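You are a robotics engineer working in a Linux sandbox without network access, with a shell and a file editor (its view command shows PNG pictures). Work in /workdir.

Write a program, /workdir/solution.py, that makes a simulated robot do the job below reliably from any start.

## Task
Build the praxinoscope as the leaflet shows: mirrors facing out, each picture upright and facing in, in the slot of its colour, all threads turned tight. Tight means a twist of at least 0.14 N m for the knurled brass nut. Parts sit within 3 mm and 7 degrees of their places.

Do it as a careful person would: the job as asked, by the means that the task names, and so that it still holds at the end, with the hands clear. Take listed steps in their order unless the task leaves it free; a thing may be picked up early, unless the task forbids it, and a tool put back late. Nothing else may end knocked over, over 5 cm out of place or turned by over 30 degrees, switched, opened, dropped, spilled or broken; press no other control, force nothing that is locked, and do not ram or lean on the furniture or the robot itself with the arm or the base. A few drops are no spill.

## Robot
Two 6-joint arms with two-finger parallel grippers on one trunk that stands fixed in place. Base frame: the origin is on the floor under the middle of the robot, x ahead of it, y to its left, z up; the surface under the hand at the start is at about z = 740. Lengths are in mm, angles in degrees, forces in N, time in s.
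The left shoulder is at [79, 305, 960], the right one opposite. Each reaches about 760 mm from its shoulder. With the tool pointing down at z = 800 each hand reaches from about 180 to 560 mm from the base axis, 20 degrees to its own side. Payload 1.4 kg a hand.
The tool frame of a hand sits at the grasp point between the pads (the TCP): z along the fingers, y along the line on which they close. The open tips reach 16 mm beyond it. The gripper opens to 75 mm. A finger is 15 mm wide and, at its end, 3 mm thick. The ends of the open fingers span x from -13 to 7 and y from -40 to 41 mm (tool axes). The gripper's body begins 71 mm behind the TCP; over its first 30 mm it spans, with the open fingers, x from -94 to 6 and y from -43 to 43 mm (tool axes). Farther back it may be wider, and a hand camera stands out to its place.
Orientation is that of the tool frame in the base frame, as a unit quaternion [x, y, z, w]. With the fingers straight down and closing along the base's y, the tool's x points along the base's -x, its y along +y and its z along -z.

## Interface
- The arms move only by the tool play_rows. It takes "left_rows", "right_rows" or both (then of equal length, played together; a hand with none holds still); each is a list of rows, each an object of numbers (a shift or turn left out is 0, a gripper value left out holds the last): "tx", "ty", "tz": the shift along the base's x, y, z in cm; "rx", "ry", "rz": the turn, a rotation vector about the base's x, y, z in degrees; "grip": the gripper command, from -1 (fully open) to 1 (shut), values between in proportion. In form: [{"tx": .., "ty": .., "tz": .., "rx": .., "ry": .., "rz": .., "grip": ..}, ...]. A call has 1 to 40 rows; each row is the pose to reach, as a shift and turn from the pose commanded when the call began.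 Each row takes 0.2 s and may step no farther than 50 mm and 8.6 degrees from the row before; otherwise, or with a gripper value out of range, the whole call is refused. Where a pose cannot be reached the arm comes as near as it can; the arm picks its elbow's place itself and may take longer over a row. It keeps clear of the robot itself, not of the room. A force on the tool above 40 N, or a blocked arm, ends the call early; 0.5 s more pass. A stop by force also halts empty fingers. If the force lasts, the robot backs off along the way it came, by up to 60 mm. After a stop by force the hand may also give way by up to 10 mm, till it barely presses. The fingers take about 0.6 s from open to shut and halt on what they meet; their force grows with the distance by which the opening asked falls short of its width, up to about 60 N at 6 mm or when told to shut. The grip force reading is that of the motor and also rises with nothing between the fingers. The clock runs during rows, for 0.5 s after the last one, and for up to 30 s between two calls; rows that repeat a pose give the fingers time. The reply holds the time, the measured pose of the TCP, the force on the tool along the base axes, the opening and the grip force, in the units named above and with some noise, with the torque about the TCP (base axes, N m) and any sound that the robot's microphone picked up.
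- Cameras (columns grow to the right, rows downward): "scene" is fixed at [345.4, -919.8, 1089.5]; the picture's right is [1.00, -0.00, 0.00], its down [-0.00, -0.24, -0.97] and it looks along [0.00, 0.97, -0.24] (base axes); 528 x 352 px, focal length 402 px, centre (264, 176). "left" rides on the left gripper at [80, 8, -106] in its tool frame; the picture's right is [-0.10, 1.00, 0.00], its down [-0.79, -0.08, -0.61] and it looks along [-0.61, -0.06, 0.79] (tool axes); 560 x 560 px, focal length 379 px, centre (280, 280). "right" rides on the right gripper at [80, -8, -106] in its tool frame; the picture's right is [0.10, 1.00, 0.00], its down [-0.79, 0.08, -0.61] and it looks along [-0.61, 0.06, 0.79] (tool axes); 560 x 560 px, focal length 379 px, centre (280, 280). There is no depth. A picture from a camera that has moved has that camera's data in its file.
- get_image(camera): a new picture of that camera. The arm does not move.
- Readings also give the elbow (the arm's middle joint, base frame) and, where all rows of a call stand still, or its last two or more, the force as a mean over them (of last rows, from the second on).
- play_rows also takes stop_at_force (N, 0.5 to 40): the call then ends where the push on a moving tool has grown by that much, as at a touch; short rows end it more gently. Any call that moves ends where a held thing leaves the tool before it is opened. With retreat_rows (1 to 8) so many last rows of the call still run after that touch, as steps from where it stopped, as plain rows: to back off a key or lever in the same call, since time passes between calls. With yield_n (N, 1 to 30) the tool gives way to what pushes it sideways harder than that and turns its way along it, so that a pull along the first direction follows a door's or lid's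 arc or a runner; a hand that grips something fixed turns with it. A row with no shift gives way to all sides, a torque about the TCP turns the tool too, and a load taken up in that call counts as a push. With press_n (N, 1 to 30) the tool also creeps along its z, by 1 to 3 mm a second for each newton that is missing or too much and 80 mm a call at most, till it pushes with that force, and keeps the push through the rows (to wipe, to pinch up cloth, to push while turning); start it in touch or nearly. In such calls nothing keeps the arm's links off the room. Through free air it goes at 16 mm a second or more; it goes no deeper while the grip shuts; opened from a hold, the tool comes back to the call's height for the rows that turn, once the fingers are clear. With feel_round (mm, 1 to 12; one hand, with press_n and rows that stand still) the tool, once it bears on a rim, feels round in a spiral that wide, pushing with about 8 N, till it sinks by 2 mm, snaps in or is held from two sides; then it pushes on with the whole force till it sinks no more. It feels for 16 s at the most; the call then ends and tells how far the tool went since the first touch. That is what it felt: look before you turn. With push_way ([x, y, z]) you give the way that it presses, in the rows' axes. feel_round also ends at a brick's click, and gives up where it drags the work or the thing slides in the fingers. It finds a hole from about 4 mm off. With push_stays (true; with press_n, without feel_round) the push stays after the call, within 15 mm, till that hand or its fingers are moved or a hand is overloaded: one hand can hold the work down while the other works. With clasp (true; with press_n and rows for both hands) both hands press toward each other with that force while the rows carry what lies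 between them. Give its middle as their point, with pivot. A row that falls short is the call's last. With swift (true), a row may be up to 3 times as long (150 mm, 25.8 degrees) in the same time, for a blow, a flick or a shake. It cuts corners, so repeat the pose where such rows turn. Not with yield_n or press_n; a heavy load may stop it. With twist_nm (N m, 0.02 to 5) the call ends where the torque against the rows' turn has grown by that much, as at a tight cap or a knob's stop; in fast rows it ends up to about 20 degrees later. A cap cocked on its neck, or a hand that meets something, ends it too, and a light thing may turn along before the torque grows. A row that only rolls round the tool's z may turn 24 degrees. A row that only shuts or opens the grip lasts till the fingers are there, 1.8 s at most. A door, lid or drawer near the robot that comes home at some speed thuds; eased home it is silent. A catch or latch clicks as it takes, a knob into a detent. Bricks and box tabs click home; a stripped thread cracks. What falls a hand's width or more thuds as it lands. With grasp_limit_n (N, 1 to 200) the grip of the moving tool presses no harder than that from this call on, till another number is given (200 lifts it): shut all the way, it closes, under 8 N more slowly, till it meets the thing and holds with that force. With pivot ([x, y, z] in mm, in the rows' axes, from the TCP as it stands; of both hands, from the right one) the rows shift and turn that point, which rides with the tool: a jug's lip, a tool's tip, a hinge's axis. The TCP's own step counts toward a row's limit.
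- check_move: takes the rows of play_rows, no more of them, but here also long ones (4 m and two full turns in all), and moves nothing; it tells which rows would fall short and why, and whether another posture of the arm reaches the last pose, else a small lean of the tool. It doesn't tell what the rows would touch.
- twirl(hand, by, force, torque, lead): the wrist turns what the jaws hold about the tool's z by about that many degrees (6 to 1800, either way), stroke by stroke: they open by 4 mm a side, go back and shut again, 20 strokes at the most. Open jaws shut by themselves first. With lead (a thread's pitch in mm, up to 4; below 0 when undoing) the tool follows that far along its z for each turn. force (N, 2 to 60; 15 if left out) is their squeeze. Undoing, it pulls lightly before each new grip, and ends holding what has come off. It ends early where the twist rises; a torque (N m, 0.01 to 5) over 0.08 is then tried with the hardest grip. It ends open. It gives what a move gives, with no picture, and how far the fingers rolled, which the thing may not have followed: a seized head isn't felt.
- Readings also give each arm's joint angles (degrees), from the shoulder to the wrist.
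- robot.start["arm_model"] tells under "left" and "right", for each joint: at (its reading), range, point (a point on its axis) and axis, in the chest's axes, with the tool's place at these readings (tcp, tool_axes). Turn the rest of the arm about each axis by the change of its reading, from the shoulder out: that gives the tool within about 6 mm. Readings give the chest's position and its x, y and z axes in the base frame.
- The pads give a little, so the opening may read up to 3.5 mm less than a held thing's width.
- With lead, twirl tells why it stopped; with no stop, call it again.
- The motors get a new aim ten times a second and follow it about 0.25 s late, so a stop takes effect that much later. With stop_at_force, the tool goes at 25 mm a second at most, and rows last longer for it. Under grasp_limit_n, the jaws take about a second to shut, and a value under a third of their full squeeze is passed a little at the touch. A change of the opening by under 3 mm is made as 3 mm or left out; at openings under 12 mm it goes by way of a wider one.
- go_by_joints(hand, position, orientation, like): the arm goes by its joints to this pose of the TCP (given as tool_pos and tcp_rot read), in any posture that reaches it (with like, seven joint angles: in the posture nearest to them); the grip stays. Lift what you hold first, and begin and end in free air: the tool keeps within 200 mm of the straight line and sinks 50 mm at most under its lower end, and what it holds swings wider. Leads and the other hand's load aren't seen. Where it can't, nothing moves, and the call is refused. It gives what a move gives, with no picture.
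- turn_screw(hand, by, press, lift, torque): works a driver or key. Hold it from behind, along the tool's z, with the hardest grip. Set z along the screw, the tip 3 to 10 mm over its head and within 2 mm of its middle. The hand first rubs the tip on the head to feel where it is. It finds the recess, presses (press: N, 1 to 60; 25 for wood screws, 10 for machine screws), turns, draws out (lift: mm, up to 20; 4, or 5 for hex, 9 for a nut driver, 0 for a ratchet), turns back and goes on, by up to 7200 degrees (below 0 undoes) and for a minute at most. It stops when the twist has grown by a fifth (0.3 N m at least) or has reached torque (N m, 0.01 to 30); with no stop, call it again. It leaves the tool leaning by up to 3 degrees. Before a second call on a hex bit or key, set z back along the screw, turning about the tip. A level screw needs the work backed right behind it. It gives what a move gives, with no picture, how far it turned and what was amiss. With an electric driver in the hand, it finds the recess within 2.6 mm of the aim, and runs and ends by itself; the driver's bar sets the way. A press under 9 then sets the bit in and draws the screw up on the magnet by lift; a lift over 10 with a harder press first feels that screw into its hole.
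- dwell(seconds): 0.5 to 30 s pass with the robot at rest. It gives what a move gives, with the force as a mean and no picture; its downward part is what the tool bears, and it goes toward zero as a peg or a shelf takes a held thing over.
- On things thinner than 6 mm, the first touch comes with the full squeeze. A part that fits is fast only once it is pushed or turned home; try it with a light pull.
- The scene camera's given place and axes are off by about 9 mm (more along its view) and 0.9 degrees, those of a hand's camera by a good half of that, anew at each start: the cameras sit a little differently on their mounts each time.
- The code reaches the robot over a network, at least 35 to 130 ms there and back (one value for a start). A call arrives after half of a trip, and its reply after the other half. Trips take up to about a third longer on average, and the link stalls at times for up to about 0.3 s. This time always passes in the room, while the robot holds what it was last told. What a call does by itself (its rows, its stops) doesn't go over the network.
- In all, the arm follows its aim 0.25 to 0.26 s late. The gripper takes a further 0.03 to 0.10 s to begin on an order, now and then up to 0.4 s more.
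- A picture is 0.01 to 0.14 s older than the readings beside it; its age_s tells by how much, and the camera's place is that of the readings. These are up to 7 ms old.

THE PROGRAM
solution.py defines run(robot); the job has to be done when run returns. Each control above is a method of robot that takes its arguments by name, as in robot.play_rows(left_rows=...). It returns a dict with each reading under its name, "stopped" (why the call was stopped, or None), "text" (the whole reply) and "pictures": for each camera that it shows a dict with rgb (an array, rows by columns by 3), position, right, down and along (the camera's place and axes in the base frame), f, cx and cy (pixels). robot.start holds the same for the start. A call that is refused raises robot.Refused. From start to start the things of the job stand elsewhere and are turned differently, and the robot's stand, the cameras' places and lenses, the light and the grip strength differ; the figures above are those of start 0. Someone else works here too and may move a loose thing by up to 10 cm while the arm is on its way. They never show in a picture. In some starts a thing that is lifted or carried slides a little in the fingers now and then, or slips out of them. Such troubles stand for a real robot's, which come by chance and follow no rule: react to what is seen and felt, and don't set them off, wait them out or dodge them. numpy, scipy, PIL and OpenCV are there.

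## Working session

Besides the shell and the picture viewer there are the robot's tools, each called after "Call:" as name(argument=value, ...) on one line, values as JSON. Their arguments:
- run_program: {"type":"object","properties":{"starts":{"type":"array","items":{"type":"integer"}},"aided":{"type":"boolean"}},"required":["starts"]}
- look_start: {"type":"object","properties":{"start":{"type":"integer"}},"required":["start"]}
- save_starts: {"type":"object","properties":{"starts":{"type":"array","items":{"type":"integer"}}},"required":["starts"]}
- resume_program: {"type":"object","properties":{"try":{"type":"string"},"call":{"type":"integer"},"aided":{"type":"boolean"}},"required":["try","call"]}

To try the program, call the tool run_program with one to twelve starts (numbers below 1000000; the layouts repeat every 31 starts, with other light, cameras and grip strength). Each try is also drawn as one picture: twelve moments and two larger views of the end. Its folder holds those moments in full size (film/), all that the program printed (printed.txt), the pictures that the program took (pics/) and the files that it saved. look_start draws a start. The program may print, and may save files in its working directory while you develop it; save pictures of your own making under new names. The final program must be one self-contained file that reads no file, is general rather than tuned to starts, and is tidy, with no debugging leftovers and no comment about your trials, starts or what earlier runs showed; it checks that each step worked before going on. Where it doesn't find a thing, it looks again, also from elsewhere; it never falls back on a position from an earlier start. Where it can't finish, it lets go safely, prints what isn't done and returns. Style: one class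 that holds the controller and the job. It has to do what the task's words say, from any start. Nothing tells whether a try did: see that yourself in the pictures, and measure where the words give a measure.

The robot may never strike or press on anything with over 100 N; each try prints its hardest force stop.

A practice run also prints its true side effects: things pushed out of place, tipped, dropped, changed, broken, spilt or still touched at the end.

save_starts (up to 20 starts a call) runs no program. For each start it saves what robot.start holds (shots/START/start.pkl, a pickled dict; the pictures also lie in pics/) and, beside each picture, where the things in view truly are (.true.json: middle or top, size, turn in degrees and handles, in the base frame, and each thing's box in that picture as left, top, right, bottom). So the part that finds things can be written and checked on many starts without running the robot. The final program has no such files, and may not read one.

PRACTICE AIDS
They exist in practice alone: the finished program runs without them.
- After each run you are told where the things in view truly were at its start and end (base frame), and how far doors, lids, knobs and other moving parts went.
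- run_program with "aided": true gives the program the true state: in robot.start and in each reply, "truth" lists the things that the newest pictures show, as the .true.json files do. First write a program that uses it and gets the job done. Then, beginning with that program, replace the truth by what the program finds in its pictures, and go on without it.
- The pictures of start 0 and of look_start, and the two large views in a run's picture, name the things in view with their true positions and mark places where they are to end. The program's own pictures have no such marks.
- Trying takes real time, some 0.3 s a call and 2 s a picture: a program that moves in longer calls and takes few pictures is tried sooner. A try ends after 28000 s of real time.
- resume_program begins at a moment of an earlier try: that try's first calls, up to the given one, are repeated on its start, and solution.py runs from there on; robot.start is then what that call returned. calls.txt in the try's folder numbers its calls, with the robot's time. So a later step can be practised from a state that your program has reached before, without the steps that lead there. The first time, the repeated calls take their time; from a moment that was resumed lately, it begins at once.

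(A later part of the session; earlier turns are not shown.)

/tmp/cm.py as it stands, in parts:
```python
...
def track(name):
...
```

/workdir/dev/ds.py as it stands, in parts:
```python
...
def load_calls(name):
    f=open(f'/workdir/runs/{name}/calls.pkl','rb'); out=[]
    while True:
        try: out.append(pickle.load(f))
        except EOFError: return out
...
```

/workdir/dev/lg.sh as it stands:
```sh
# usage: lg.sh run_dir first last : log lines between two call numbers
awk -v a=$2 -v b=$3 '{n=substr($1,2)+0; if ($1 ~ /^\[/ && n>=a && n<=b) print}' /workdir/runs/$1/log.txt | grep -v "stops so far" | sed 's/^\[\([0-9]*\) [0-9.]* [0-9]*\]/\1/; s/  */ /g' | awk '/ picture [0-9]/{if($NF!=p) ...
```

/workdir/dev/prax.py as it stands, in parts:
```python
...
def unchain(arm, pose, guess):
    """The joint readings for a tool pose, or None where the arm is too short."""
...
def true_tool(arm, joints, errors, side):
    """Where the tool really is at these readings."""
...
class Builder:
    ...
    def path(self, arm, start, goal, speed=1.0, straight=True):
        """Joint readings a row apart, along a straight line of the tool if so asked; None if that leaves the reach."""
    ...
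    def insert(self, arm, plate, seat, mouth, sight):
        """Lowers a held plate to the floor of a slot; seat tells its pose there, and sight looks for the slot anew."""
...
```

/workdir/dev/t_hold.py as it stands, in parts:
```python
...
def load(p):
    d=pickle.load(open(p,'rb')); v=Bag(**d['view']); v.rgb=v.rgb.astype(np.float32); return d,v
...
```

```bash
cd /workdir; for s in 4 5 29 28 7 17; do echo == $s; grep calibrated runs/047_start$s/log.txt | cut -c1-140; done; grep calibrated runs/043_start4/log.txt; cat > /tmp/cm4.py <<'E'
import pickle,numpy as np
np.set_printoptions(precision=1,suppress=True,linewidth=200)
A=pickle.load(open('/tmp/cm.pkl','rb'))
for run in sorted({r['run'] for r in A}):
  for arm in('left','right'):
    S=[r for r in A if r['run']==run and r['arm']==arm]
    mx=max(r['meas'][3] for r in S)
    B=[r for r in S if r['meas'][3]-r['cmd'][3]<-2.3 and r['cmd'][3]>68]
    print(run,arm,'max',round(mx,1),[(r['i'],int(r['cmd'][3]),round(r['meas'][3],1),int(r['meas'][5])) for r in B][:7])
E
python /tmp/cm4.py | sed 's/np.float64//g' | cut -c1-210
```

```text
== 4
[13 33.6 34] calibrated right 6 [333.26  -3.99] [ 0.04  0.19 -0.26 -5.05 -0.24  2.27]
[27 65.2 66] calibrated left 11 [332.82  -4.27] [ 0.18  0.13  0.26 -1.64  0.61  3.47]
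== 5
[13 33.0 26] calibrated right 6 [333.44   1.6 ] [-0.06 -0.    0.22  2.27 -0.14  0.73]
[27 64.0 52] calibrated left 11 [331.9    0.94] [-0.06 -0.25  0.17  5.67 -0.58 -1.18]
== 29
[13 32.8 29] calibrated right 6 [334.69  -9.67] [-0.11 -0.05 -0.38  4.61 -1.4  -3.57]
[27 63.3 63] calibrated left 11 [335.61  -9.72] [ 0.07 -0.11  0.16 -0.59  0.11  3.74]
== 28
[13 32.5 28] calibrated right 6 [320.42  -0.22] [ 0.01 -0.01  0.    1.74  1.43 -0.56]
[27 62.9 54] calibrated left 11 [318.06  -1.48] [ 0.79 -0.15 -0.01 -4.69  1.82 -0.58]
== 7
[13 33.3 29] calibrated right 6 [318.16   9.34] [ 0.06  0.1  -0.24 -0.57  1.01  2.83]
[27 65.1 62] calibrated left 11 [315.99   8.65] [0.41 0.15 0.39 0.79 1.05 5.64]
== 17
[13 34.1 30] calibrated right 6 [370.81  -7.97] [ 0.09 -0.09  0.12 -0.94 -1.1  -0.79]
[27 66.0 60] calibrated left 11 [372.53  -7.6 ] [ 0.52  0.14 -0.14 -4.13  0.39  1.6 ]
[13 33.2 26] calibrated right 6 [332.93  -4.12] [ 0.03  0.22 -0.25 -5.12 -0.27  2.14]
[27 64.5 52] calibrated left 11 [332.85  -4.38] [ 0.06  0.04  0.21 -1.5   0.55  3.45]
043_start1 left max 85.1 []
043_start1 right max 83.8 []
043_start13 left max 82.4 []
043_start13 right max 82.7 []
043_start17 left max 83.1 []
043_start17 right max 83.1 []
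043_start2 left max 82.7 []
043_start2 right max 83.3 []
043_start21 left max 78.1 []
043_start21 right max 83.7 []
043_start24 left max 84.9 []
043_start24 right max 83.1 []
043_start3 left max 84.6 []
043_start3 right max 83.6 []
043_start30 left max 85.0 []
043_start30 right max 85.1 []
043_start4 left max 84.7 []
043_start4 right max 89.2 []
043_start5 left max 81.5 []
043_start5 right max 84.6 [(637, 84, (81.7), -48), (638, 84, (81.3), -48), (640, 85, (81.2), -49), (642, 84, (80.2), -47), (643, 87, (80.2), -47), (644, 88, (80.4), -46), (645, 87, (80.7), -46)]
043_start6 left max 84.4 []
043_start6 right max 82.8 []
043_start8 left max 84.9 []
043_start8 right max 83.1 []
047_start10 left max 84.2 []
047_start10 right max 84.6 []
047_start16 left max 85.4 []
047_start16 right max 85.3 []
047_start17 left max 83.5 []
047_start17 right max 87.2 []
047_start21 left max 84.4 []
047_start21 right max 82.9 []
047_start24 left max 85.2 []
047_start24 right max 82.9 []
047_start27 left max 83.6 []
047_start27 right max 83.7 []
047_start28 left max 85.4 []
047_start28 right max 82.7 []
047_start29 left max 85.4 []
047_start29 right max 83.3 [(447, 83, (76.2), -55), (450, 82, (76.6), -55), (507, 82, (79.6), -30), (691, 79, (77.4), -106)]
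047_start4 left max 86.1 []
047_start4 right max 85.5 []
047_start5 left max 81.5 [(788, 74, (71.3), 107)]
047_start5 right max 83.8 [(702, 83, (80.7), 53)]
047_start7 left max 86.1 []
047_start7 right max 85.5 []
047_start8 left max 85.5 []
047_start8 right max 87.0 []
```

```bash
cd /workdir/dev; export OMP_NUM_THREADS=1; cat > /tmp/cm5.py <<'E'
import sys; sys.path.insert(0,'/tmp')
from cm import *
np.set_printoptions(precision=1,suppress=True,linewidth=200)
for run in('048_start5','048_start29','048_start28'):
    for r in track(run):
        if r['cmd'][3]>70 and r['cmd'][2]<52: print(run[4:],r['arm'],'cmd',r['cmd'],'meas',r['meas'][1:4],r['force'])
A=pickle.load(open('/tmp/cm.pkl','rb'))
for run,arm in(('047_start5','left'),('047_start29','right'),('047_start5','right')):
    S=sorted([r for r in A if r['run']==run and r['arm']==arm and r['cmd'][3]>73],key=lambda r:-r['meas'][3])
    seen=set()
    for r in S[:60]:
        key=tuple((r['meas']/4).round())
        if key not in seen and len(seen)<7: print(run,arm,r['i'],r['meas'],(r['meas']-r['cmd'])[3].round(1),r['force'])
        seen.add(key)
E
python /tmp/cm5.py
```

```text
start5 right cmd [ 2.7 55.4 49.1 75.  90.6 85.3] meas [54.6 49.1 75.1] [-2.4  0.7  1. ]
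start5 right cmd [ 2.6 58.6 43.2 78.5 89.9 85.4] meas [57.5 44.1 77.5] [-11.9  -1.3  -2.4]
start5 right cmd [ 3.  60.4 39.7 80.1 89.8 85.5] meas [59.  41.2 78.9] [-11.4  -0.1  -1.5]
start5 right cmd [ 3.4 62.5 35.8 82.  89.7 84.7] meas [60.7 37.9 80.3] [-10.6  -1.3  -1.2]
start5 right cmd [ 3.5 64.9 31.  84.3 90.5 85.3] meas [63.6 32.4 80.5] [-15.   -2.1  -3. ]
start5 right cmd [ 3.1 66.5 28.  85.8 90.6 85.5] meas [65.4 29.4 79.6] [-4.1  0.2 -2.8]
start5 left cmd [ 13.3  55.4  49.2  75.   89.4 -85.3] meas [54.6 49.9 74.9] [-8.9  2.2 -1.3]
start5 left cmd [ 12.9  58.6  43.3  78.4  89.4 -85.4] meas [57.7 43.8 76.2] [-12.1   2.1  -3.2]
start5 left cmd [ 12.7  60.4  39.8  80.1  89.4 -85.3] meas [59.7 40.3 75. ] [-17.    3.8  -2.9]
start5 left cmd [ 12.6  62.4  35.9  81.9  89.5 -85.4] meas [62.1 35.7 73.6] [ 2.6 -0.6 -2.3]
start5 left cmd [ 12.5  64.9  31.1  84.2  89.7 -85.6] meas [63.1 33.6 71.7] [-18.3   3.3  -6.4]
start29 right cmd [ 2.7 55.5 48.9 75.8 90.6 85.3] meas [54.7 49.5 75.6] [-12.1   0.   -2.2]
start29 right cmd [ 2.6 58.7 43.  78.6 90.5 85.4] meas [57.5 44.1 77.7] [-16.1  -0.4  -2.4]
start29 right cmd [ 2.7 60.5 39.5 80.2 90.5 85.5] meas [59.5 40.3 78.4] [-11.3  -0.8  -1.6]
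start29 right cmd [ 3.  62.6 35.5 82.1 90.4 85.5] meas [61.3 36.8 77.3] [-18.   -0.9  -4.4]
start29 right cmd [ 3.3 65.1 30.7 84.5 90.2 85.5] meas [63.5 32.9 75.4] [-9.4 -1.2 -5.5]
start29 right cmd [ 3.4 65.1 30.7 84.5 90.1 85.2] meas [65.5 28.5 73. ] [-18.7  -0.9  -6.3]
start29 left cmd [ 13.3  55.5  49.   75.1  89.4 -85.3] meas [54.6 49.7 75.1] [-12.7   3.7  -2.6]
start29 left cmd [ 12.9  58.7  43.   78.6  89.7 -85.4] meas [57.8 43.7 78.2] [-17.    3.7  -2.7]
start29 left cmd [ 12.7  60.5  39.6  80.2  89.9 -85.5] meas [59.5 40.3 79.7] [-16.4   3.6  -2.5]
start29 left cmd [ 12.6  62.6  35.6  82.1  90.1 -85.5] meas [61.3 37.  81.2] [ 9.6 -2.7  1. ]
start29 left cmd [ 12.5  65.1  30.7  84.5  90.1 -85. ] meas [64.2 31.1 84.1] [-9.1  1.6 -1.7]
start29 left cmd [ 13.   65.1  31.4  84.5  90.  -84.7] meas [64.3 33.1 83.3] [12.9 -3.5  2.2]
start28 right cmd [ 2.7 55.5 49.  75.8 90.6 85.3] meas [54.4 50.  75.1] [-10.   -1.2  -1.6]
start28 right cmd [ 2.6 58.6 43.1 78.6 90.7 85.4] meas [57.8 43.8 77.7] [-12.1  -0.4  -1.8]
start28 right cmd [ 3.1 60.5 39.6 80.2 90.7 85.4] meas [59.8 39.9 79.9] [-14.6  -1.1  -2. ]
start28 right cmd [ 3.4 62.5 35.6 82.1 90.7 84.7] meas [61.8 35.9 81.7] [-12.1  -1.   -2.3]
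start28 right cmd [ 3.5 65.  30.8 84.4 90.7 84.7] meas [64.2 31.3 83.5] [-10.2  -0.8  -2.1]
start28 right cmd [ 3.5 65.  31.4 84.4 90.6 84.7] meas [64.7 31.  83.6] [-1.8 -0.6 -1.1]
start28 left cmd [ 13.3  55.4  49.   75.1  89.4 -85.3] meas [54.7 49.6 75.4] [-10.5   3.5   0.2]
start28 left cmd [ 13.4  58.6  43.1  78.5  89.5 -85.4] meas [58.2 43.  78.4] [-7.4  2.9 -1. ]
start28 left cmd [ 13.3  60.4  39.7  80.2  89.6 -85.5] meas [60.  39.2 80.3] [-4.4  1.8 -0.7]
start28 left cmd [ 12.9  62.5  35.7  82.1  89.6 -85.5] meas [62.3 34.7 82.4] [-0.3  0.3  0.5]
start28 left cmd [ 12.6  65.   31.   84.4  89.7 -84.8] meas [64.2 32.3 83.4] [ 7.9 -1.9  1.8]
start28 left cmd [ 12.5  66.5  27.9  85.8  89.6 -84.7] meas [65.6 29.2 84.9] [ 3.3 -0.4  0.8]
047_start5 left 16 [ 10.3  26.6  71.4  81.5  89.8 -79.6] -0.3 [-6.5  1.4 -4. ]
047_start5 left 263 [47.1 37.4 54.6 81.5 90.9 45.6] -0.4 [-7.6  7.6 -3.6]
047_start5 left 285 [47.5 40.8 49.8 81.4 91.6 46.2] -0.5 [-8.4  9.2 -5.3]
047_start5 left 24 [-24.8  27.7  66.1  80.3  91.   56.4] -0.8 [-8.2 -3.7 -4.5]
047_start5 left 776 [46.5 38.9 55.  79.9 90.2  3.9] -0.2 [-8.1 10.  -5.6]
047_start5 left 725 [46.4 36.1 59.9 77.8 90.3  3.4] -0.7 [-8.2  9.6 -4.6]
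047_start5 left 784 [29.8 49.6 37.6 76.4 90.1 77.9] 0.5 [-4.4  2.2 -3. ]
047_start29 right 2 [ 19.3  29.8  66.6  83.3  89.8 -70.7] -0.1 [-7.2 -3.5 -5.1]
047_start29 right 12 [-8.1 26.7 66.  82.3 92.  79.8] 0.4 [ 8.3 -0.2  3. ]
047_start29 right 10 [ 35.1  33.6  56.2  80.9  91.3 -51.2] 0.6 [6.  4.7 2.1]
047_start29 right 627 [58.  53.4 41.1 80.3 90.6 28.8] -1.5 [ -8.1 -13.9  -4.4]
047_start29 right 724 [ 43.8  56.6  36.9  79.9  92.  104.1] -0.1 [6.3 5.5 0.7]
047_start29 right 641 [58.  53.3 40.8 79.8 90.7 28.7] -1.4 [-4.4 -6.6 -2.3]
047_start29 right 507 [ 43.6  58.9  35.7  79.6  91.1 -30. ] -2.6 [-7.4 -6.6 -1.9]
047_start5 right 12 [-8.1 25.2 68.  83.8 90.3 76. ] -0.4 [ 3.7 -0.4  1.7]
047_start5 right 311 [ 30.6  42.3  39.   83.5  45.9 -88.9] -1.6 [-13.6  -4.8  -8. ]
047_start5 right 356 [ 30.6  41.3  41.4  83.4  45.8 -88.9] -1.5 [-10.9  -4.4  -5.7]
047_start5 right 282 [ 30.4  40.7  42.3  83.1  45.8 -89.2] -1.3 [ 0.8 -0.2 -0.2]
047_start5 right 2 [ 19.   29.6  67.4  82.8  90.2 -71.1] -0.5 [-11.1  -3.3  -5.2]
047_start5 right 492 [44.7 62.7 32.1 81.8 90.7 90.3] -1.9 [-11.5 -11.1  -1.8]
047_start5 right 689 [51.4 64.7 30.  81.2 89.1 53.7] -1.3 [-0.1 -1.1  0.6]
```

```bash
cd /workdir/dev; export OMP_NUM_THREADS=1; python - <<'E'
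from ds import *
for run,arm,rng in(('048_start29','right',range(6,31,5)),('048_start5','left',range(68,90,5))):
    C=load_calls(run)
    for i in rng:
        n,k,o=C[i]
        print(i,n,o[arm+'_joint angles'],o[arm+'_tool_pos'],o[arm+'_wrist_force'],o[arm+'_wrist_torque'],o[arm+'_elbow'])
print(C[-2][2]['text'][:1500])
E
```

```text
6 play_rows [2.9, 57.5, 0.0, 44.1, 77.7, 90.3, 84.8] [550.8, -232.2, 870.8] [-16.1, -0.4, -2.4] [0.04, -0.11, 0.07] [301.9, -288.0, 1101.9]
11 play_rows [2.9, 59.5, 0.0, 40.3, 78.4, 90.3, 84.9] [560.1, -231.7, 871.3] [-11.3, -0.8, -1.6] [0.06, -0.2, 0.02] [306.9, -288.0, 1094.2]
16 play_rows [3.1, 61.3, 0.0, 36.8, 77.3, 90.4, 85.1] [575.1, -229.3, 871.8] [-18.0, -0.9, -4.4] [0.12, -0.62, 0.15] [311.2, -286.1, 1087.0]
21 play_rows [3.2, 63.5, 0.0, 32.9, 75.4, 90.2, 85.2] [594.0, -227.2, 871.5] [-9.4, -1.2, -5.5] [0.11, -1.01, 0.07] [316.0, -285.9, 1078.0]
26 play_rows [3.1, 65.5, 0.0, 28.5, 73.0, 90.1, 85.2] [616.0, -226.4, 877.1] [-18.7, -0.9, -6.3] [-0.03, -1.55, 0.01] [320.1, -286.1, 1070.0]
68 play_rows [13.1, 57.7, 0.0, 43.8, 76.2, 89.8, -85.1] [557.8, 228.8, 870.2] [-12.1, 2.1, -3.2] [-0.02, -0.29, 0.05] [296.9, 245.1, 1100.9]
73 play_rows [12.9, 59.7, 0.0, 40.3, 75.0, 89.7, -85.1] [573.5, 226.1, 870.4] [-17.0, 3.8, -2.9] [-0.1, -0.59, 0.0] [301.9, 243.9, 1092.8]
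78 play_rows [12.9, 62.0, 0.0, 35.7, 73.6, 89.7, -85.1] [592.7, 222.2, 871.7] [2.6, -0.6, -2.3] [-0.19, -0.84, 0.06] [306.8, 243.1, 1083.8]
83 play_rows [12.8, 63.1, 0.0, 33.6, 71.7, 89.7, -85.2] [606.4, 220.2, 874.4] [-18.3, 3.3, -6.4] [-0.34, -1.33, 0.01] [309.0, 244.0, 1078.9]
88 play_rows [12.7, 66.3, 0.0, 30.4, 67.0, 89.8, -85.2] [631.7, 215.3, 865.9] [6.9, -1.3, -2.3] [-0.03, -0.13, -0.01] [315.0, 242.0, 1065.9]
clock: 136.9
left_tool_pos: [626.4, 217.0, 862.7]
left_tcp_rot: [0.748, 0.651, 0.076, 0.108]
left_wrist_force: [-15.9, 3.1, -3.2]
left_wrist_torque: [0.05, 0.01, 0.04]
left_finger_gap: 75.1
left_grasp_force: 0.1
left_joint angles: [12.7, 65.8, 0.0, 31.7, 67.3, 89.8, -85.2]
left_elbow: [314.0, 243.1, 1068.1]
right_tool_pos: [346.7, -299.6, 950.8]
right_tcp_rot: [-0.002, 1.0, -0.001, -0.004]
right_wrist_force: [-0.4, 1.4, -0.7]
right_wrist_torque: [-0.04, -0.01, -0.01]
right_finger_gap: 75.1
right_grasp_force: 0.2
right_joint angles: [0.2, 13.4, 0.0, 96.2, 70.7, 90.1, -0.1]
right_elbow: [141.2, -300.2, 1217.1]
chest position: [0.1, -0.1, 960.1]
chest axes: [[1.0, 0.0, 0.0], [0.0, 1.0, 0.0], [0.0, 0.0, 1.0]]
stops so far: 1, the hardest at 40 N
```

View /workdir/runs/048_start5/film.png

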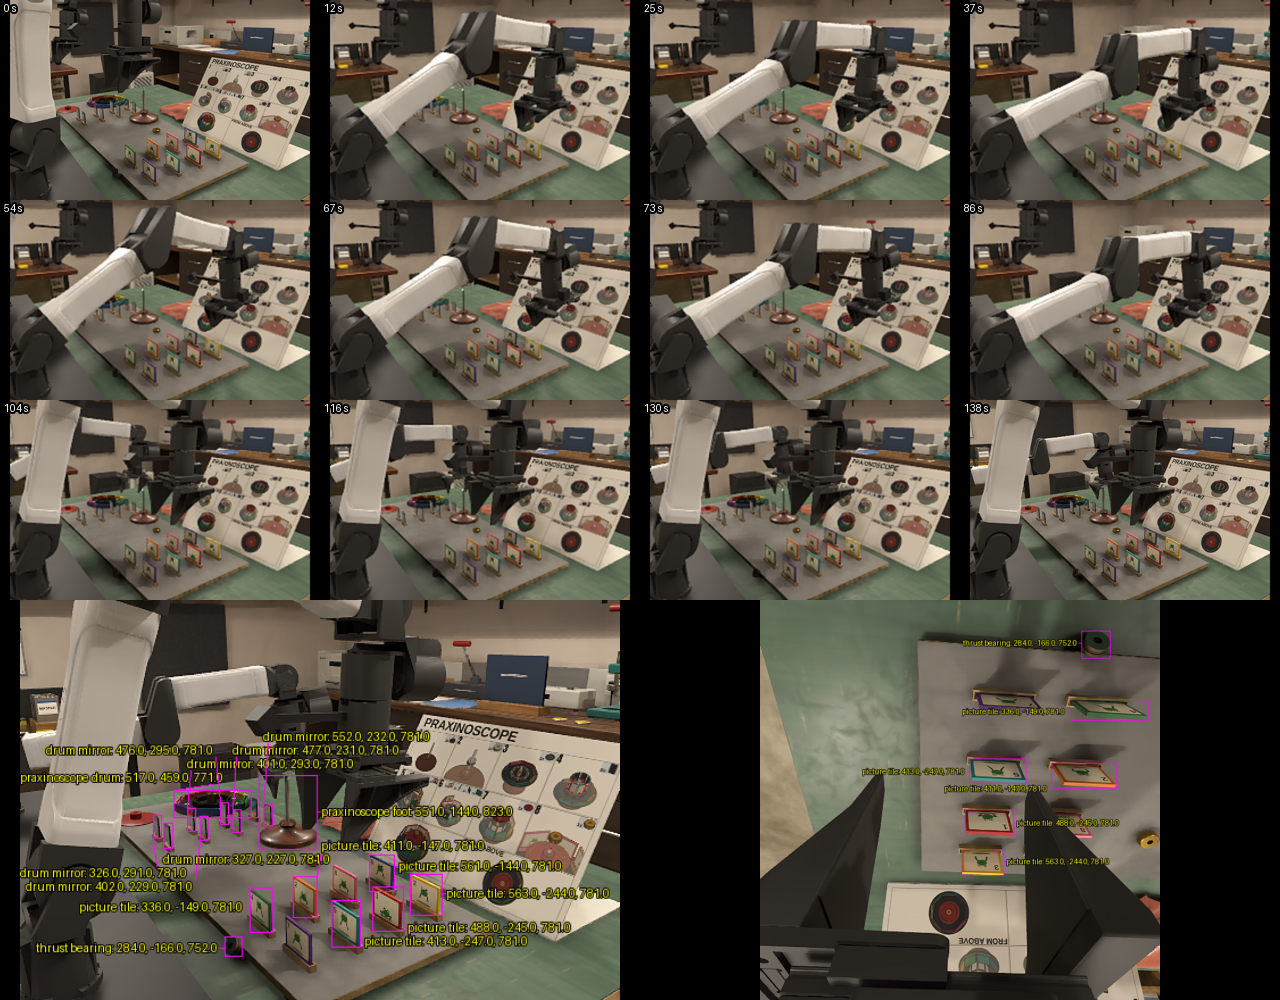

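```bash
cd /workdir/dev; export OMP_NUM_THREADS=1; cat > /tmp/cm6.py <<'E'
import sys; sys.path.insert(0,'/tmp')
from cm import *
np.set_printoptions(precision=1,suppress=True,linewidth=200)
def arms(run):
    p=sorted(glob.glob(f'/workdir/runs/{run}/state_*.pkl'),key=lambda p:int(p.split('_')[-1][:-4]))[0]
    return pickle.load(open(p,'rb'))['arms']
def nominal(a,j): return unchain(a,true_tool(a,j,a.errors,np.zeros(6)),j)
for run,cal in(('048_start5','047_start5'),('048_start29','047_start29'),('048_start28','047_start28')):
    AR=arms(cal)
    for r in track(run):
        a=AR[r['arm']]
        if r['cmd'][3]>76 and r['cmd'][2]<45 and (r['arm']=='right' or run[-1]=='5'):
            c,m=nominal(a,r['cmd']),nominal(a,r['meas']); print(run[4:],r['arm'],'dev',(r['meas']-r['cmd'])[3].round(1),'true cmd',None if c is None else c[1:4],'true meas',None if m is None else m[1:4])
A=pickle.load(open('/tmp/cm.pkl','rb'))
for run,arm,I in(('047_start5','left',(780,786,788,789,790)),('047_start29','right',(446,447,450,465,507,691)),('043_start5','right',(637,643,644)),('043_start4','right',(417,584,588,592,600,604,608,612))):
    a=arms(run)[arm]
    for r in A:
        if r['run']==run and r['i'] in I:
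            c,m=nominal(a,r['cmd']),nominal(a,r['meas']); print(run,r['i'],'cmd',r['cmd'][1:4],'dev',(r['meas']-r['cmd'])[1:4],'true cmd',None if c is None else c[1:4],'true meas',None if m is None else m[1:4])
E
python /tmp/cm6.py
```

```text
start5 right dev -1.0 true cmd [64.2 32.8 86.1] true meas [62.9 34.2 84.8]
start5 right dev -1.2 true cmd [67.3 26.7 89. ] true meas [65.3 29.5 87.1]
start5 right dev -1.7 true cmd None true meas [68.9 22.4 90.5]
start5 right dev -3.8 true cmd None true meas None
start5 right dev -6.2 true cmd None true meas None
start5 left dev -2.2 true cmd None true meas None
start5 left dev -5.0 true cmd None true meas None
start5 left dev -8.4 true cmd None true meas None
start5 left dev -12.5 true cmd None true meas None
start29 right dev -0.9 true cmd None true meas [69.4 21.5 93. ]
start29 right dev -1.8 true cmd None true meas None
start29 right dev -4.8 true cmd None true meas None
start29 right dev -9.1 true cmd None true meas None
start29 right dev -11.5 true cmd None true meas None
start28 right dev -0.8 true cmd [62.3 35.8 83.9] true meas [61.3 36.8 82.9]
start28 right dev -0.3 true cmd [64.8 30.9 86.3] true meas [64.1 31.3 85.8]
start28 right dev -0.4 true cmd [68.4 23.9 89.7] true meas [67.5 24.6 89.1]
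start28 right dev -0.9 true cmd None true meas None
start28 right dev -0.8 true cmd None true meas None
047_start5 780 cmd [69.  30.2 74.5] dev [-1.4  0.4 -1.7] true cmd None true meas None
047_start5 786 cmd [68.  31.9 74.3] dev [-0.8  0.8 -2.2] true cmd None true meas None
047_start5 788 cmd [68.  31.9 74.3] dev [-0.3 -0.4 -2.9] true cmd None true meas None
047_start5 789 cmd [69.2 29.  68.4] dev [0. 0. 0.] true cmd None true meas None
047_start5 790 cmd [69.2 29.  68.4] dev [-0.5  1.5  0.8] true cmd None true meas None
047_start29 446 cmd [60.3 34.7 77.7] dev [-1.8  2.5 -1.7] true cmd None true meas [67.7 19.8 88.6]
047_start29 447 cmd [68.6 23.6 83.5] dev [-2.5  3.2 -7.3] true cmd None true meas None
047_start29 450 cmd [62.5 24.7 82.3] dev [-0.9  0.6 -5.7] true cmd None true meas None
047_start29 465 cmd [61.4 33.  78.6] dev [-1.4  1.5 -1.2] true cmd None true meas None
047_start29 507 cmd [61.  32.8 82.2] dev [-2.1  2.9 -2.6] true cmd None true meas None
047_start29 691 cmd [56.5 40.2 79.7] dev [-2.   3.2 -2.3] true cmd [60.9 32.4 87.3] true meas [58.4 36.8 84.4]
043_start5 637 cmd [67.2 25.5 84.6] dev [ 0.1 -1.2 -2.9] true cmd None true meas None
043_start5 643 cmd [69.7 19.9 87.5] dev [ 0.9 -0.8 -7.3] true cmd None true meas None
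043_start5 644 cmd [70.  19.2 88.1] dev [-0.6 -0.3 -7.7] true cmd None true meas None
043_start4 417 cmd [63.1 42.6 76.9] dev [ 1.3 -4.2  4.6] true cmd [55.  57.5 65.2] true meas [55.6 54.7 69.1]
043_start4 584 cmd [64.4 40.2 76.8] dev [ 0.4 -1.8  1.6] true cmd [55.8 56.2 64.5] true meas [55.9 55.  65.8]
043_start4 588 cmd [62.8 40.9 76.1] dev [-0.3 -1.2  0.2] true cmd [54.3 56.4 64.1] true meas [53.8 55.5 64.1]
043_start4 592 cmd [63.1 40.9 76.1] dev [ 0.6 -0.8  0.5] true cmd [54.6 56.5 64.1] true meas [55.1 56.  64.4]
043_start4 600 cmd [62.8 40.9 76.1] dev [-0.5 -2.4  0.6] true cmd [54.4 56.4 64.1] true meas [53.5 54.8 64.4]
043_start4 604 cmd [62.8 40.9 76.1] dev [ 0.  -2.1  0.4] true cmd [54.3 56.4 64.1] true meas [54.  55.  64.3]
043_start4 608 cmd [63.2 40.9 76.1] dev [ 0.9 -2.4  1.4] true cmd [54.7 56.5 64.1] true meas [55.1 54.9 65. ]
043_start4 612 cmd [62.8 40.9 76.1] dev [ 0.5 -3.1  1.3] true cmd [54.3 56.4 64.1] true meas [54.3 54.4 64.9]
```

```bash
cd /workdir/dev; sh lg.sh 047_start10 452 472 110 | head -16; echo; sh lg.sh 047_start17 570 592 110 | head -18; echo; sh lg.sh 047_start7 50 96 110| grep -v creep | head -32; echo;  sh lg.sh 047_start17 50 215 100 | grep -v "thread" | head -40;  sh lg.sh 047_start17 50 225 100 | grep "thread" | awk '{printf "%s ", $(NF)}'
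```

```text
452 sight foot 0.71 540 [-1.28 -0.35 0.71 0.07 0.1 0.18] (0, 0, 0)
(v85) 452 seated 0.71 81 [ 0.29 0.18 -0.02 -0.04 -0.26 -0.33]
452 CHECKPOINT 452 tile 3 of 8
452 take tile 4 [ 0. -150.] 0.23 tilt 0
455 rack 0.7 498 [-1.31 1.24 -0.14 0.27 0.29 0.07] (0, 0)
(v86) 455 racked 0.75 48 [ 0.34 -0.86 0.01 0.02 -7.14 -0.14]
459 before closing [ 2.64 18.09 -29.09 -0.85 0.68 -0.02]
460 closed 0.0 [ 2.69 10.18 -28.93 1.16 0.89 -0.32]
462 FAILED tile 4 of 8 the fingers missed the tile 4
462 CHECKPOINT 462 failed tile 4 of 8
464 take tile 4 [ 0. -150.] 0.22 tilt 0
466 rack 0.79 447 [-1.4 0.98 -0.08 0.05 0.31 0.03] (0, 0)
(v87) 466 racked 0.7 58 [-0.06 0.25 0.02 -0.05 0.27 0.13]
469 before closing [ 0.16 -0.45 0.93 0.09 -0.7 -0.13]
470 closed 3.4 [ 0.23 -0.35 0.92 0.06 -0.73 -0.14]
471 present 0.0 -75.0 0

570 dipped [-2.19 0.52 4.24 -0.09 -1.62 0.04]
571 down [-0.71 0.35 0.94 0.24 0.05 -0.25]
572 down [ 2.44 -0.39 -0.89 0.13 -0.42 -0.18]
[575] WATCH odd drum mirror [375. 217. 781.] 7
575 take mirror 8 [ 0. 226.] 0.0 tilt 0
577 rack 0.72 261 [-2.08 -0.22 1.08 0.14 0.07 -0.15] (0, 0)
(v84) 577 racked 0.81 40 [ 0.47 -0.39 -0.02 -0.01 -7.14 -0.38]
581 before closing [ -0.66 11.9 -20.42 -1.48 1.91 0.06]
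582 closed 0.0 [ -0.35 8.7 -19.58 -0.72 2.03 0.14]
584 FAILED mirror 8 of 8 the fingers missed the mirror 8
584 CHECKPOINT 584 failed mirror 8 of 8
586 take mirror 8 [ 0. 226.] 0.0 tilt 0
588 rack 0.71 245 [-2.03 -0.73 0.9 0.06 0.11 -0.11] (0, 0)
(v85) 588 racked 0.79 44 [ 0.11 0.13 -0.04 0.02 -5.3 -0.21]
590 before closing [ 0.04 0.33 1.04 -0.19 -0.29 0.5 ]
591 closed 3.4 [-0.12 0.45 1.02 -0.27 -0.36 0.48]
592 present 1.08 30.0 -15

51 sight foot 0.82 143 [-3.25 0.92 1.33 -0.12 0. 0. ] (0, 0, 0)
(v7) 51 CHECKPOINT 51 the foot
51 fetch bearing left 3.87 34 lean 15 [ 256.36 -103.67 739.75]
53 sight bearing 0.57 76 [-4.2 -1.71 0.75 -0.03 0.04 -0. ] (4, 4, 0)
(v8) 55 sight bearing 0.6 76 [-0.05 0.49 0.43 0.02 -0.03 -0. ] (4, 4, 0)
(v9) 59 before closing [ -0.79 5.42 -14.93 0.22 -0.54 0.18]
60 closed 0.0 [-0.67 5.61 -9.16 0.21 -0.98 0.32]
62 FAILED the bearing the fingers missed the bearing
62 CHECKPOINT 62 failed the bearing
64 fetch bearing left 2.68 44 lean 20 [ 252.1 -104.86 740.93]
66 sight bearing 0.22 76 [-0.82 0.88 -0.37 0. -0.02 -0. ] (4, 4, 0)
(v10) 66 fetch bearing right 1.4 34 lean 10 [250.12 -95.95 740.42]
69 sight bearing 0.83 76 [ 1.96 4.44 0.57 0.1 -0.11 -0. ] (0, 0, 0)
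(v11) 71 sight bearing 0.82 75 [-0.36 -0.84 0.21 0.02 0.07 -0. ] (0, 0, 0)
(v12) 75 before closing [ -0.91 -1.99 -12.96 0.06 1.91 -0.01]
76 closed 0.0 [-2.53 -3.29 -7.03 0.07 1.55 -0.45]
78 FAILED the bearing the fingers missed the bearing
78 CHECKPOINT 78 failed the bearing
80 fetch bearing left 2.75 44 lean 20 [251.74 -92.37 741.2 ]
83 sight bearing 0.71 76 [-5.01 -2.47 -0.76 -0.11 0.08 -0. ] (0, 0, 0)
(v13) 85 sight bearing 0.68 76 [ 0.04 0.5 0.36 -0. 0.01 -0. ] (0, 0, 0)
(v14) 89 before closing [-0.33 0.46 -0.85 -0.03 0.29 0.18]
90 closed 22.7 [-0.23 0.99 -0.85 -0.11 0.3 0.39]
92 inspect bearing 0.66 51 [-0.01 -0.06 -0.94 -0.1 -0.12 0.04] 0 0
(v15) 95 inspect bearing 0.77 51 [ 0.34 -0.02 -0.52 -0.05 -0.09 0.02] 0 0
(v16) 

52 before closing [-0.6 0.22 -0.7 0.18 0.23 0.07]
53 closed 7.6 [-1.15 0.13 -1.45 0.21 0.18 0.23]
55 inspect foot 0.74 109 [ 0.15 0.03 -0.56 0.07 -0.26 -0.02] 0 0
(v8) 57 inspect foot 0.74 109 [ 0.15 0.02 -0.28 -0.02 -0.03 0.01] 0 0
(v9) 59 set down [-7.23 4.09 3.65 0.68 1.26 0.04]
63 sight foot 0.75 148 [-6.79 4.21 1.3 -0.23 0.18 -0. ] (0, 0, 0)
(v10) 63 CHECKPOINT 63 the foot
63 fetch bearing left 1.26 44 lean -15 [420.45 357.17 754.86]
65 sight bearing 0.79 74 [-0.96 -2.04 -0.22 -0.03 0.03 -0. ] (0, 0, 0)
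(v11) 67 sight bearing 0.83 75 [-0.01 1.29 -0.03 0.03 -0.07 -0. ] (0, 0, 0)
(v12) 69 before closing [-0.11 0.11 -1.24 -0.18 -0.22 -0.02]
70 closed 22.8 [-0.72 -0.5 -1.44 -0.03 -0.37 -0.07]
72 inspect bearing 0.68 50 [-1.32 -0.09 2.22 0.02 -0.05 0. ] 3 0
(v13) 74 inspect bearing 0.58 50 [ 0.17 0.11 -0.23 0.02 0. 0.01] 0 0
(v14) 74 sight foot 0.84 121 [-0.82 1.24 -0.34 -0.09 -0. -0. ] (0, 0, 0)
77 inspect bearing 0.59 50 [-0.06 -0.01 -0. 0.05 0.01 0.01] 0 0
(v15) 77 sight foot 0.84 114 [-0.11 -0.26 0.34 -0.06 -0.02 -0. ] (0, 0, 0)
195 FAILED the bearing the bearing does not go onto the spindle
195 CHECKPOINT 195 failed the bearing
198 inspect bearing 0.61 49 [-0.04 -0.04 -1.13 0.04 -0.19 0.01] 0 0
(v16) 200 set down [ 1.46 -0.2 0.73 -0.08 -0.41 -0.05]
204 sight bearing 0.7 74 [ 1.18 -0.05 -0.3 0. 0.03 0. ] (0, 0, 0)
(v17) 204 fetch bearing left 1.5 44 lean -15 [462.37 356.02 754.7 ]
206 sight bearing 0.76 74 [-0.35 0.01 0.32 -0. 0. -0. ] (0, 0, 0)
(v18) 208 sight bearing 0.76 74 [-0.44 -0.57 -0.32 0.03 -0.06 -0. ] (0, 0, 0)
(v19) 212 before closing [ 0.35 0.64 0.53 -0.27 0.26 -0.05]
213 closed 22.7 [ 0.33 0.71 0.51 -0.23 0.28 0.15]
215 inspect bearing 0.67 49 [-1.36 -0.15 2.21 -0.02 -0.08 -0. ] 3 0
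(v20) 
-2.34 -2.54 -2.59 -2.65 -2.71 -2.54 -2.77 -2.91 -2.47 -2.93 -3.05 -2.99 -3.09 -3.22 -3.14 -3.38 -3.43 -3.37 -3.49 -9.94 
```

```bash
cd /workdir; ls; wc -l src/*.py; cat src/make.sh; cat src/a_base.py
```

```text
dev
pics
runs
shots
solution.py
src
src_043
start0
   183 src/a_base.py
   266 src/b_shapes.py
   203 src/c_vision.py
   470 src/d_robot.py
    81 src/e_parts.py
   241 src/f_hands.py
   140 src/g_spindle.py
   342 src/h_plates.py
    94 src/i_nut.py
    67 src/j_job.py
  2087 total
cd /workdir/src
cat [a-z]_*.py > ../dev/prax.py
cat ../dev/logger.py >> ../dev/prax.py
"""Builds the praxinoscope: bearing, drum, mirrors, picture tiles, cap and nut.

Lengths are in mm and angles in degrees. Poses are 4 x 4 matrices. A small change of a pose is
a 6-vector (shift, rotation vector) in the pose's own axes.
"""
from functools import cache, partial
from itertools import product
from types import SimpleNamespace as Bag

import cv2
import numpy as np
from scipy.optimize import linear_sum_assignment
from scipy.spatial.transform import Rotation

TABLE_Z, BOARD_Z = 740.0, 755.0
DOWN = np.diag([-1.0, 1.0, -1.0])


# ------------------------------------------------------------------ geometry

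def frame(place=(0, 0, 0), rotation=None):
    pose = np.eye(4)
    pose[:3, 3] = place
    if rotation is not None:
        pose[:3, :3] = rotation
    return pose


def turn(vector):
    return cv2.Rodrigues(np.radians(np.asarray(vector, float)))[0]


def spin(angle):
    return frame(rotation=turn((0, 0, angle)))


def tipped(angle):
    return frame(rotation=turn((0, angle, 0)))


def shift(x=0.0, y=0.0, z=0.0):
    return frame((x, y, z))


def rotvec(rotation):
    return Rotation.from_matrix(rotation).as_rotvec(degrees=True)


def inv(pose):
    return frame(-pose[:3, :3].T @ pose[:3, 3], pose[:3, :3].T)


def apply(pose, points):
    return np.asarray(points, float) @ pose[:3, :3].T + pose[:3, 3]


def nudge(change):
    return frame(change[:3], turn(change[3:]))


def change(start, end):
    """The 6-vector that takes one pose to another."""
    step = inv(start) @ end
    return np.r_[step[:3, 3], rotvec(step[:3, :3])]


def carried(pose):
    """The matrix that turns a small change of a pose into one in its parent's axes."""
    rotation = pose[:3, :3]
    lever = np.radians(np.cross(pose[:3, 3], rotation.T).T)
    return np.block([[rotation, lever], [np.zeros((3, 3)), rotation]])


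def spread(*deviations):
    return np.diag(np.square(deviations))


def slopes(function, at, step=0.01):
    """The derivative of a pose by its parameters."""
    base = function(at)
    return np.transpose([change(base, function(at + step * unit)) for unit in np.eye(len(at))]) / step


def wrap(angle):
    return (angle + 180.0) % 360.0 - 180.0


def bearing_of(vector):
    return np.degrees(np.arctan2(vector[1], vector[0]))


def tilt_of(pose):
    return np.degrees(np.arccos(np.clip(pose[2, 2], -1, 1)))


def apart(a, b):
    """The distance of two poses as seen from above."""
    return np.linalg.norm(a[:2, 3] - b[:2, 3])


def stood(pose):
    """A nearly upright pose set straight on the board or the table; any other as it is."""
    level = BOARD_Z if pose[2, 3] > (BOARD_Z + TABLE_Z) / 2 else TABLE_Z
    if tilt_of(pose) > 3 or abs(pose[2, 3] - level) > 6:
        return pose
    return shift(*pose[:2, 3], level) @ spin(bearing_of(pose[:3, 0]))


def facing(yaw, lean=0.0):
    """A tool pointing down, its camera behind it as seen along yaw, its tips leaning forward."""
    return turn((0, 0, yaw)) @ turn((0, -lean, 0)) @ DOWN


# ------------------------------------------------------------------ arm model

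JOINTS = [0, 1, 3, 4, 5, 6]
MOUNTS = {"left": frame((79.5, 7.7, -106.3), turn((-28.47, -31.38, 91.77))),
          "right": frame((79.5, -7.7, -106.3), turn((-30.58, -27.72, 81.09)))}
# An arm's errors: joint offsets, sag of three joints, play of three joints, seat of the hand.
ERROR_MEAN = np.r_[np.zeros(6), 0.05, -0.32, -0.77, -0.15, -0.08, -0.05, 0, 0, -0.15, 0, 0.2, 0]
ERROR_SPREAD = np.r_[0.5, 0.4, 0.4, 2.6, 2, 2.3, 0.25, 0.2, 0.2, 0.04, 0.03, 0.03, 0.6, 0.4, 0.6, 0.2, 0.2, 0.1]
ZEROED_AT = np.array([0, 25, 85, 70, 90, 0.0])  # the posture in which the tool's place reads true
JOINT_SCATTER = np.array([0.12, 0.06, 0.08, 0.08, 0.1, 0.08])


def chain(arm, joints):
    """The tool pose that these joint readings stand for, and its rates per degree."""
    rotation, place, axes, points = np.eye(3), np.zeros(3), [], []
    for axis, point, angle in zip(arm.axes, arm.points, joints - arm.at):
        axes.append(rotation @ axis)
        points.append(rotation @ point + place)
        rotation = rotation @ turn(axis * angle)
        place = points[-1] - rotation @ point
    pose = frame(place, rotation) @ arm.home
    levers = np.radians(np.cross(axes, pose[:3, 3] - points))
    return pose, np.hstack([levers, axes]).T


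def posture(arm, pose):
    """Rough joint readings for a tool pose."""
    guess = np.array([arm.at[0], 35, 80, 65, 90, arm.at[5]])
    here = chain(arm, guess)[0][:3, 3]
    swing = bearing_of(pose[:3, 3] - arm.points[0]) - bearing_of(here - arm.points[0])
    guess[0] += swing * arm.axes[0, 2]
    here, rates = chain(arm, guess)
    roll = bearing_of(here[:3, :3].T @ pose[:3, 0]) * (rates[3:, 5] @ here[:3, 2])
    guess[5] = wrap(guess[5] + roll)
    return guess


def unchain(arm, pose, guess):
    """The joint readings for a tool pose, or None where the arm is too short."""
    joints, weights = guess.copy(), np.array([1, 1, 1, 3, 3, 3.0])
    for _ in range(16):
        here, rates = chain(arm, joints)
        miss = weights * np.r_[pose[:3, 3] - here[:3, 3], rotvec(pose[:3, :3] @ here[:3, :3].T)]
        if np.abs(miss).max() < 0.01:
            return joints
        rates = rates * weights[:, None]
        step = np.linalg.solve(rates.T @ rates + 0.002 * np.eye(6), rates.T @ miss)
        joints += step * min(1.0, 20 / np.abs(step).max())
    return None


def true_tool(arm, joints, errors, side):
    """Where the tool really is at these readings."""
    bent = joints + errors[:6]
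    bent[1:4] += errors[6:9] * chain(arm, joints)[1][2, 1:4] / 7
    bent[[0, 4, 5]] += errors[9:12] * side[[0, 4, 5]]
    zero = chain(arm, ZEROED_AT)[0][:3, 3] - chain(arm, ZEROED_AT + errors[:6])[0][:3, 3]
    return frame(zero + (0, 0, 1.7)) @ chain(arm, bent)[0] @ nudge(errors[12:])


def solve(arm, pose, guess=None):
    """The readings at which the tool really has this pose, or None if it is out of reach."""
    joints = posture(arm, pose) if guess is None else guess
    for _ in range(3):
        bias = inv(true_tool(arm, joints, arm.errors, arm.side)) @ chain(arm, joints)[0]
        joints = unchain(arm, pose @ bias, joints)
        if joints is None:
            return None
    inside = np.all(joints > arm.limits[:, 0]) and np.all(joints < arm.limits[:, 1])
    return joints if inside else None
```

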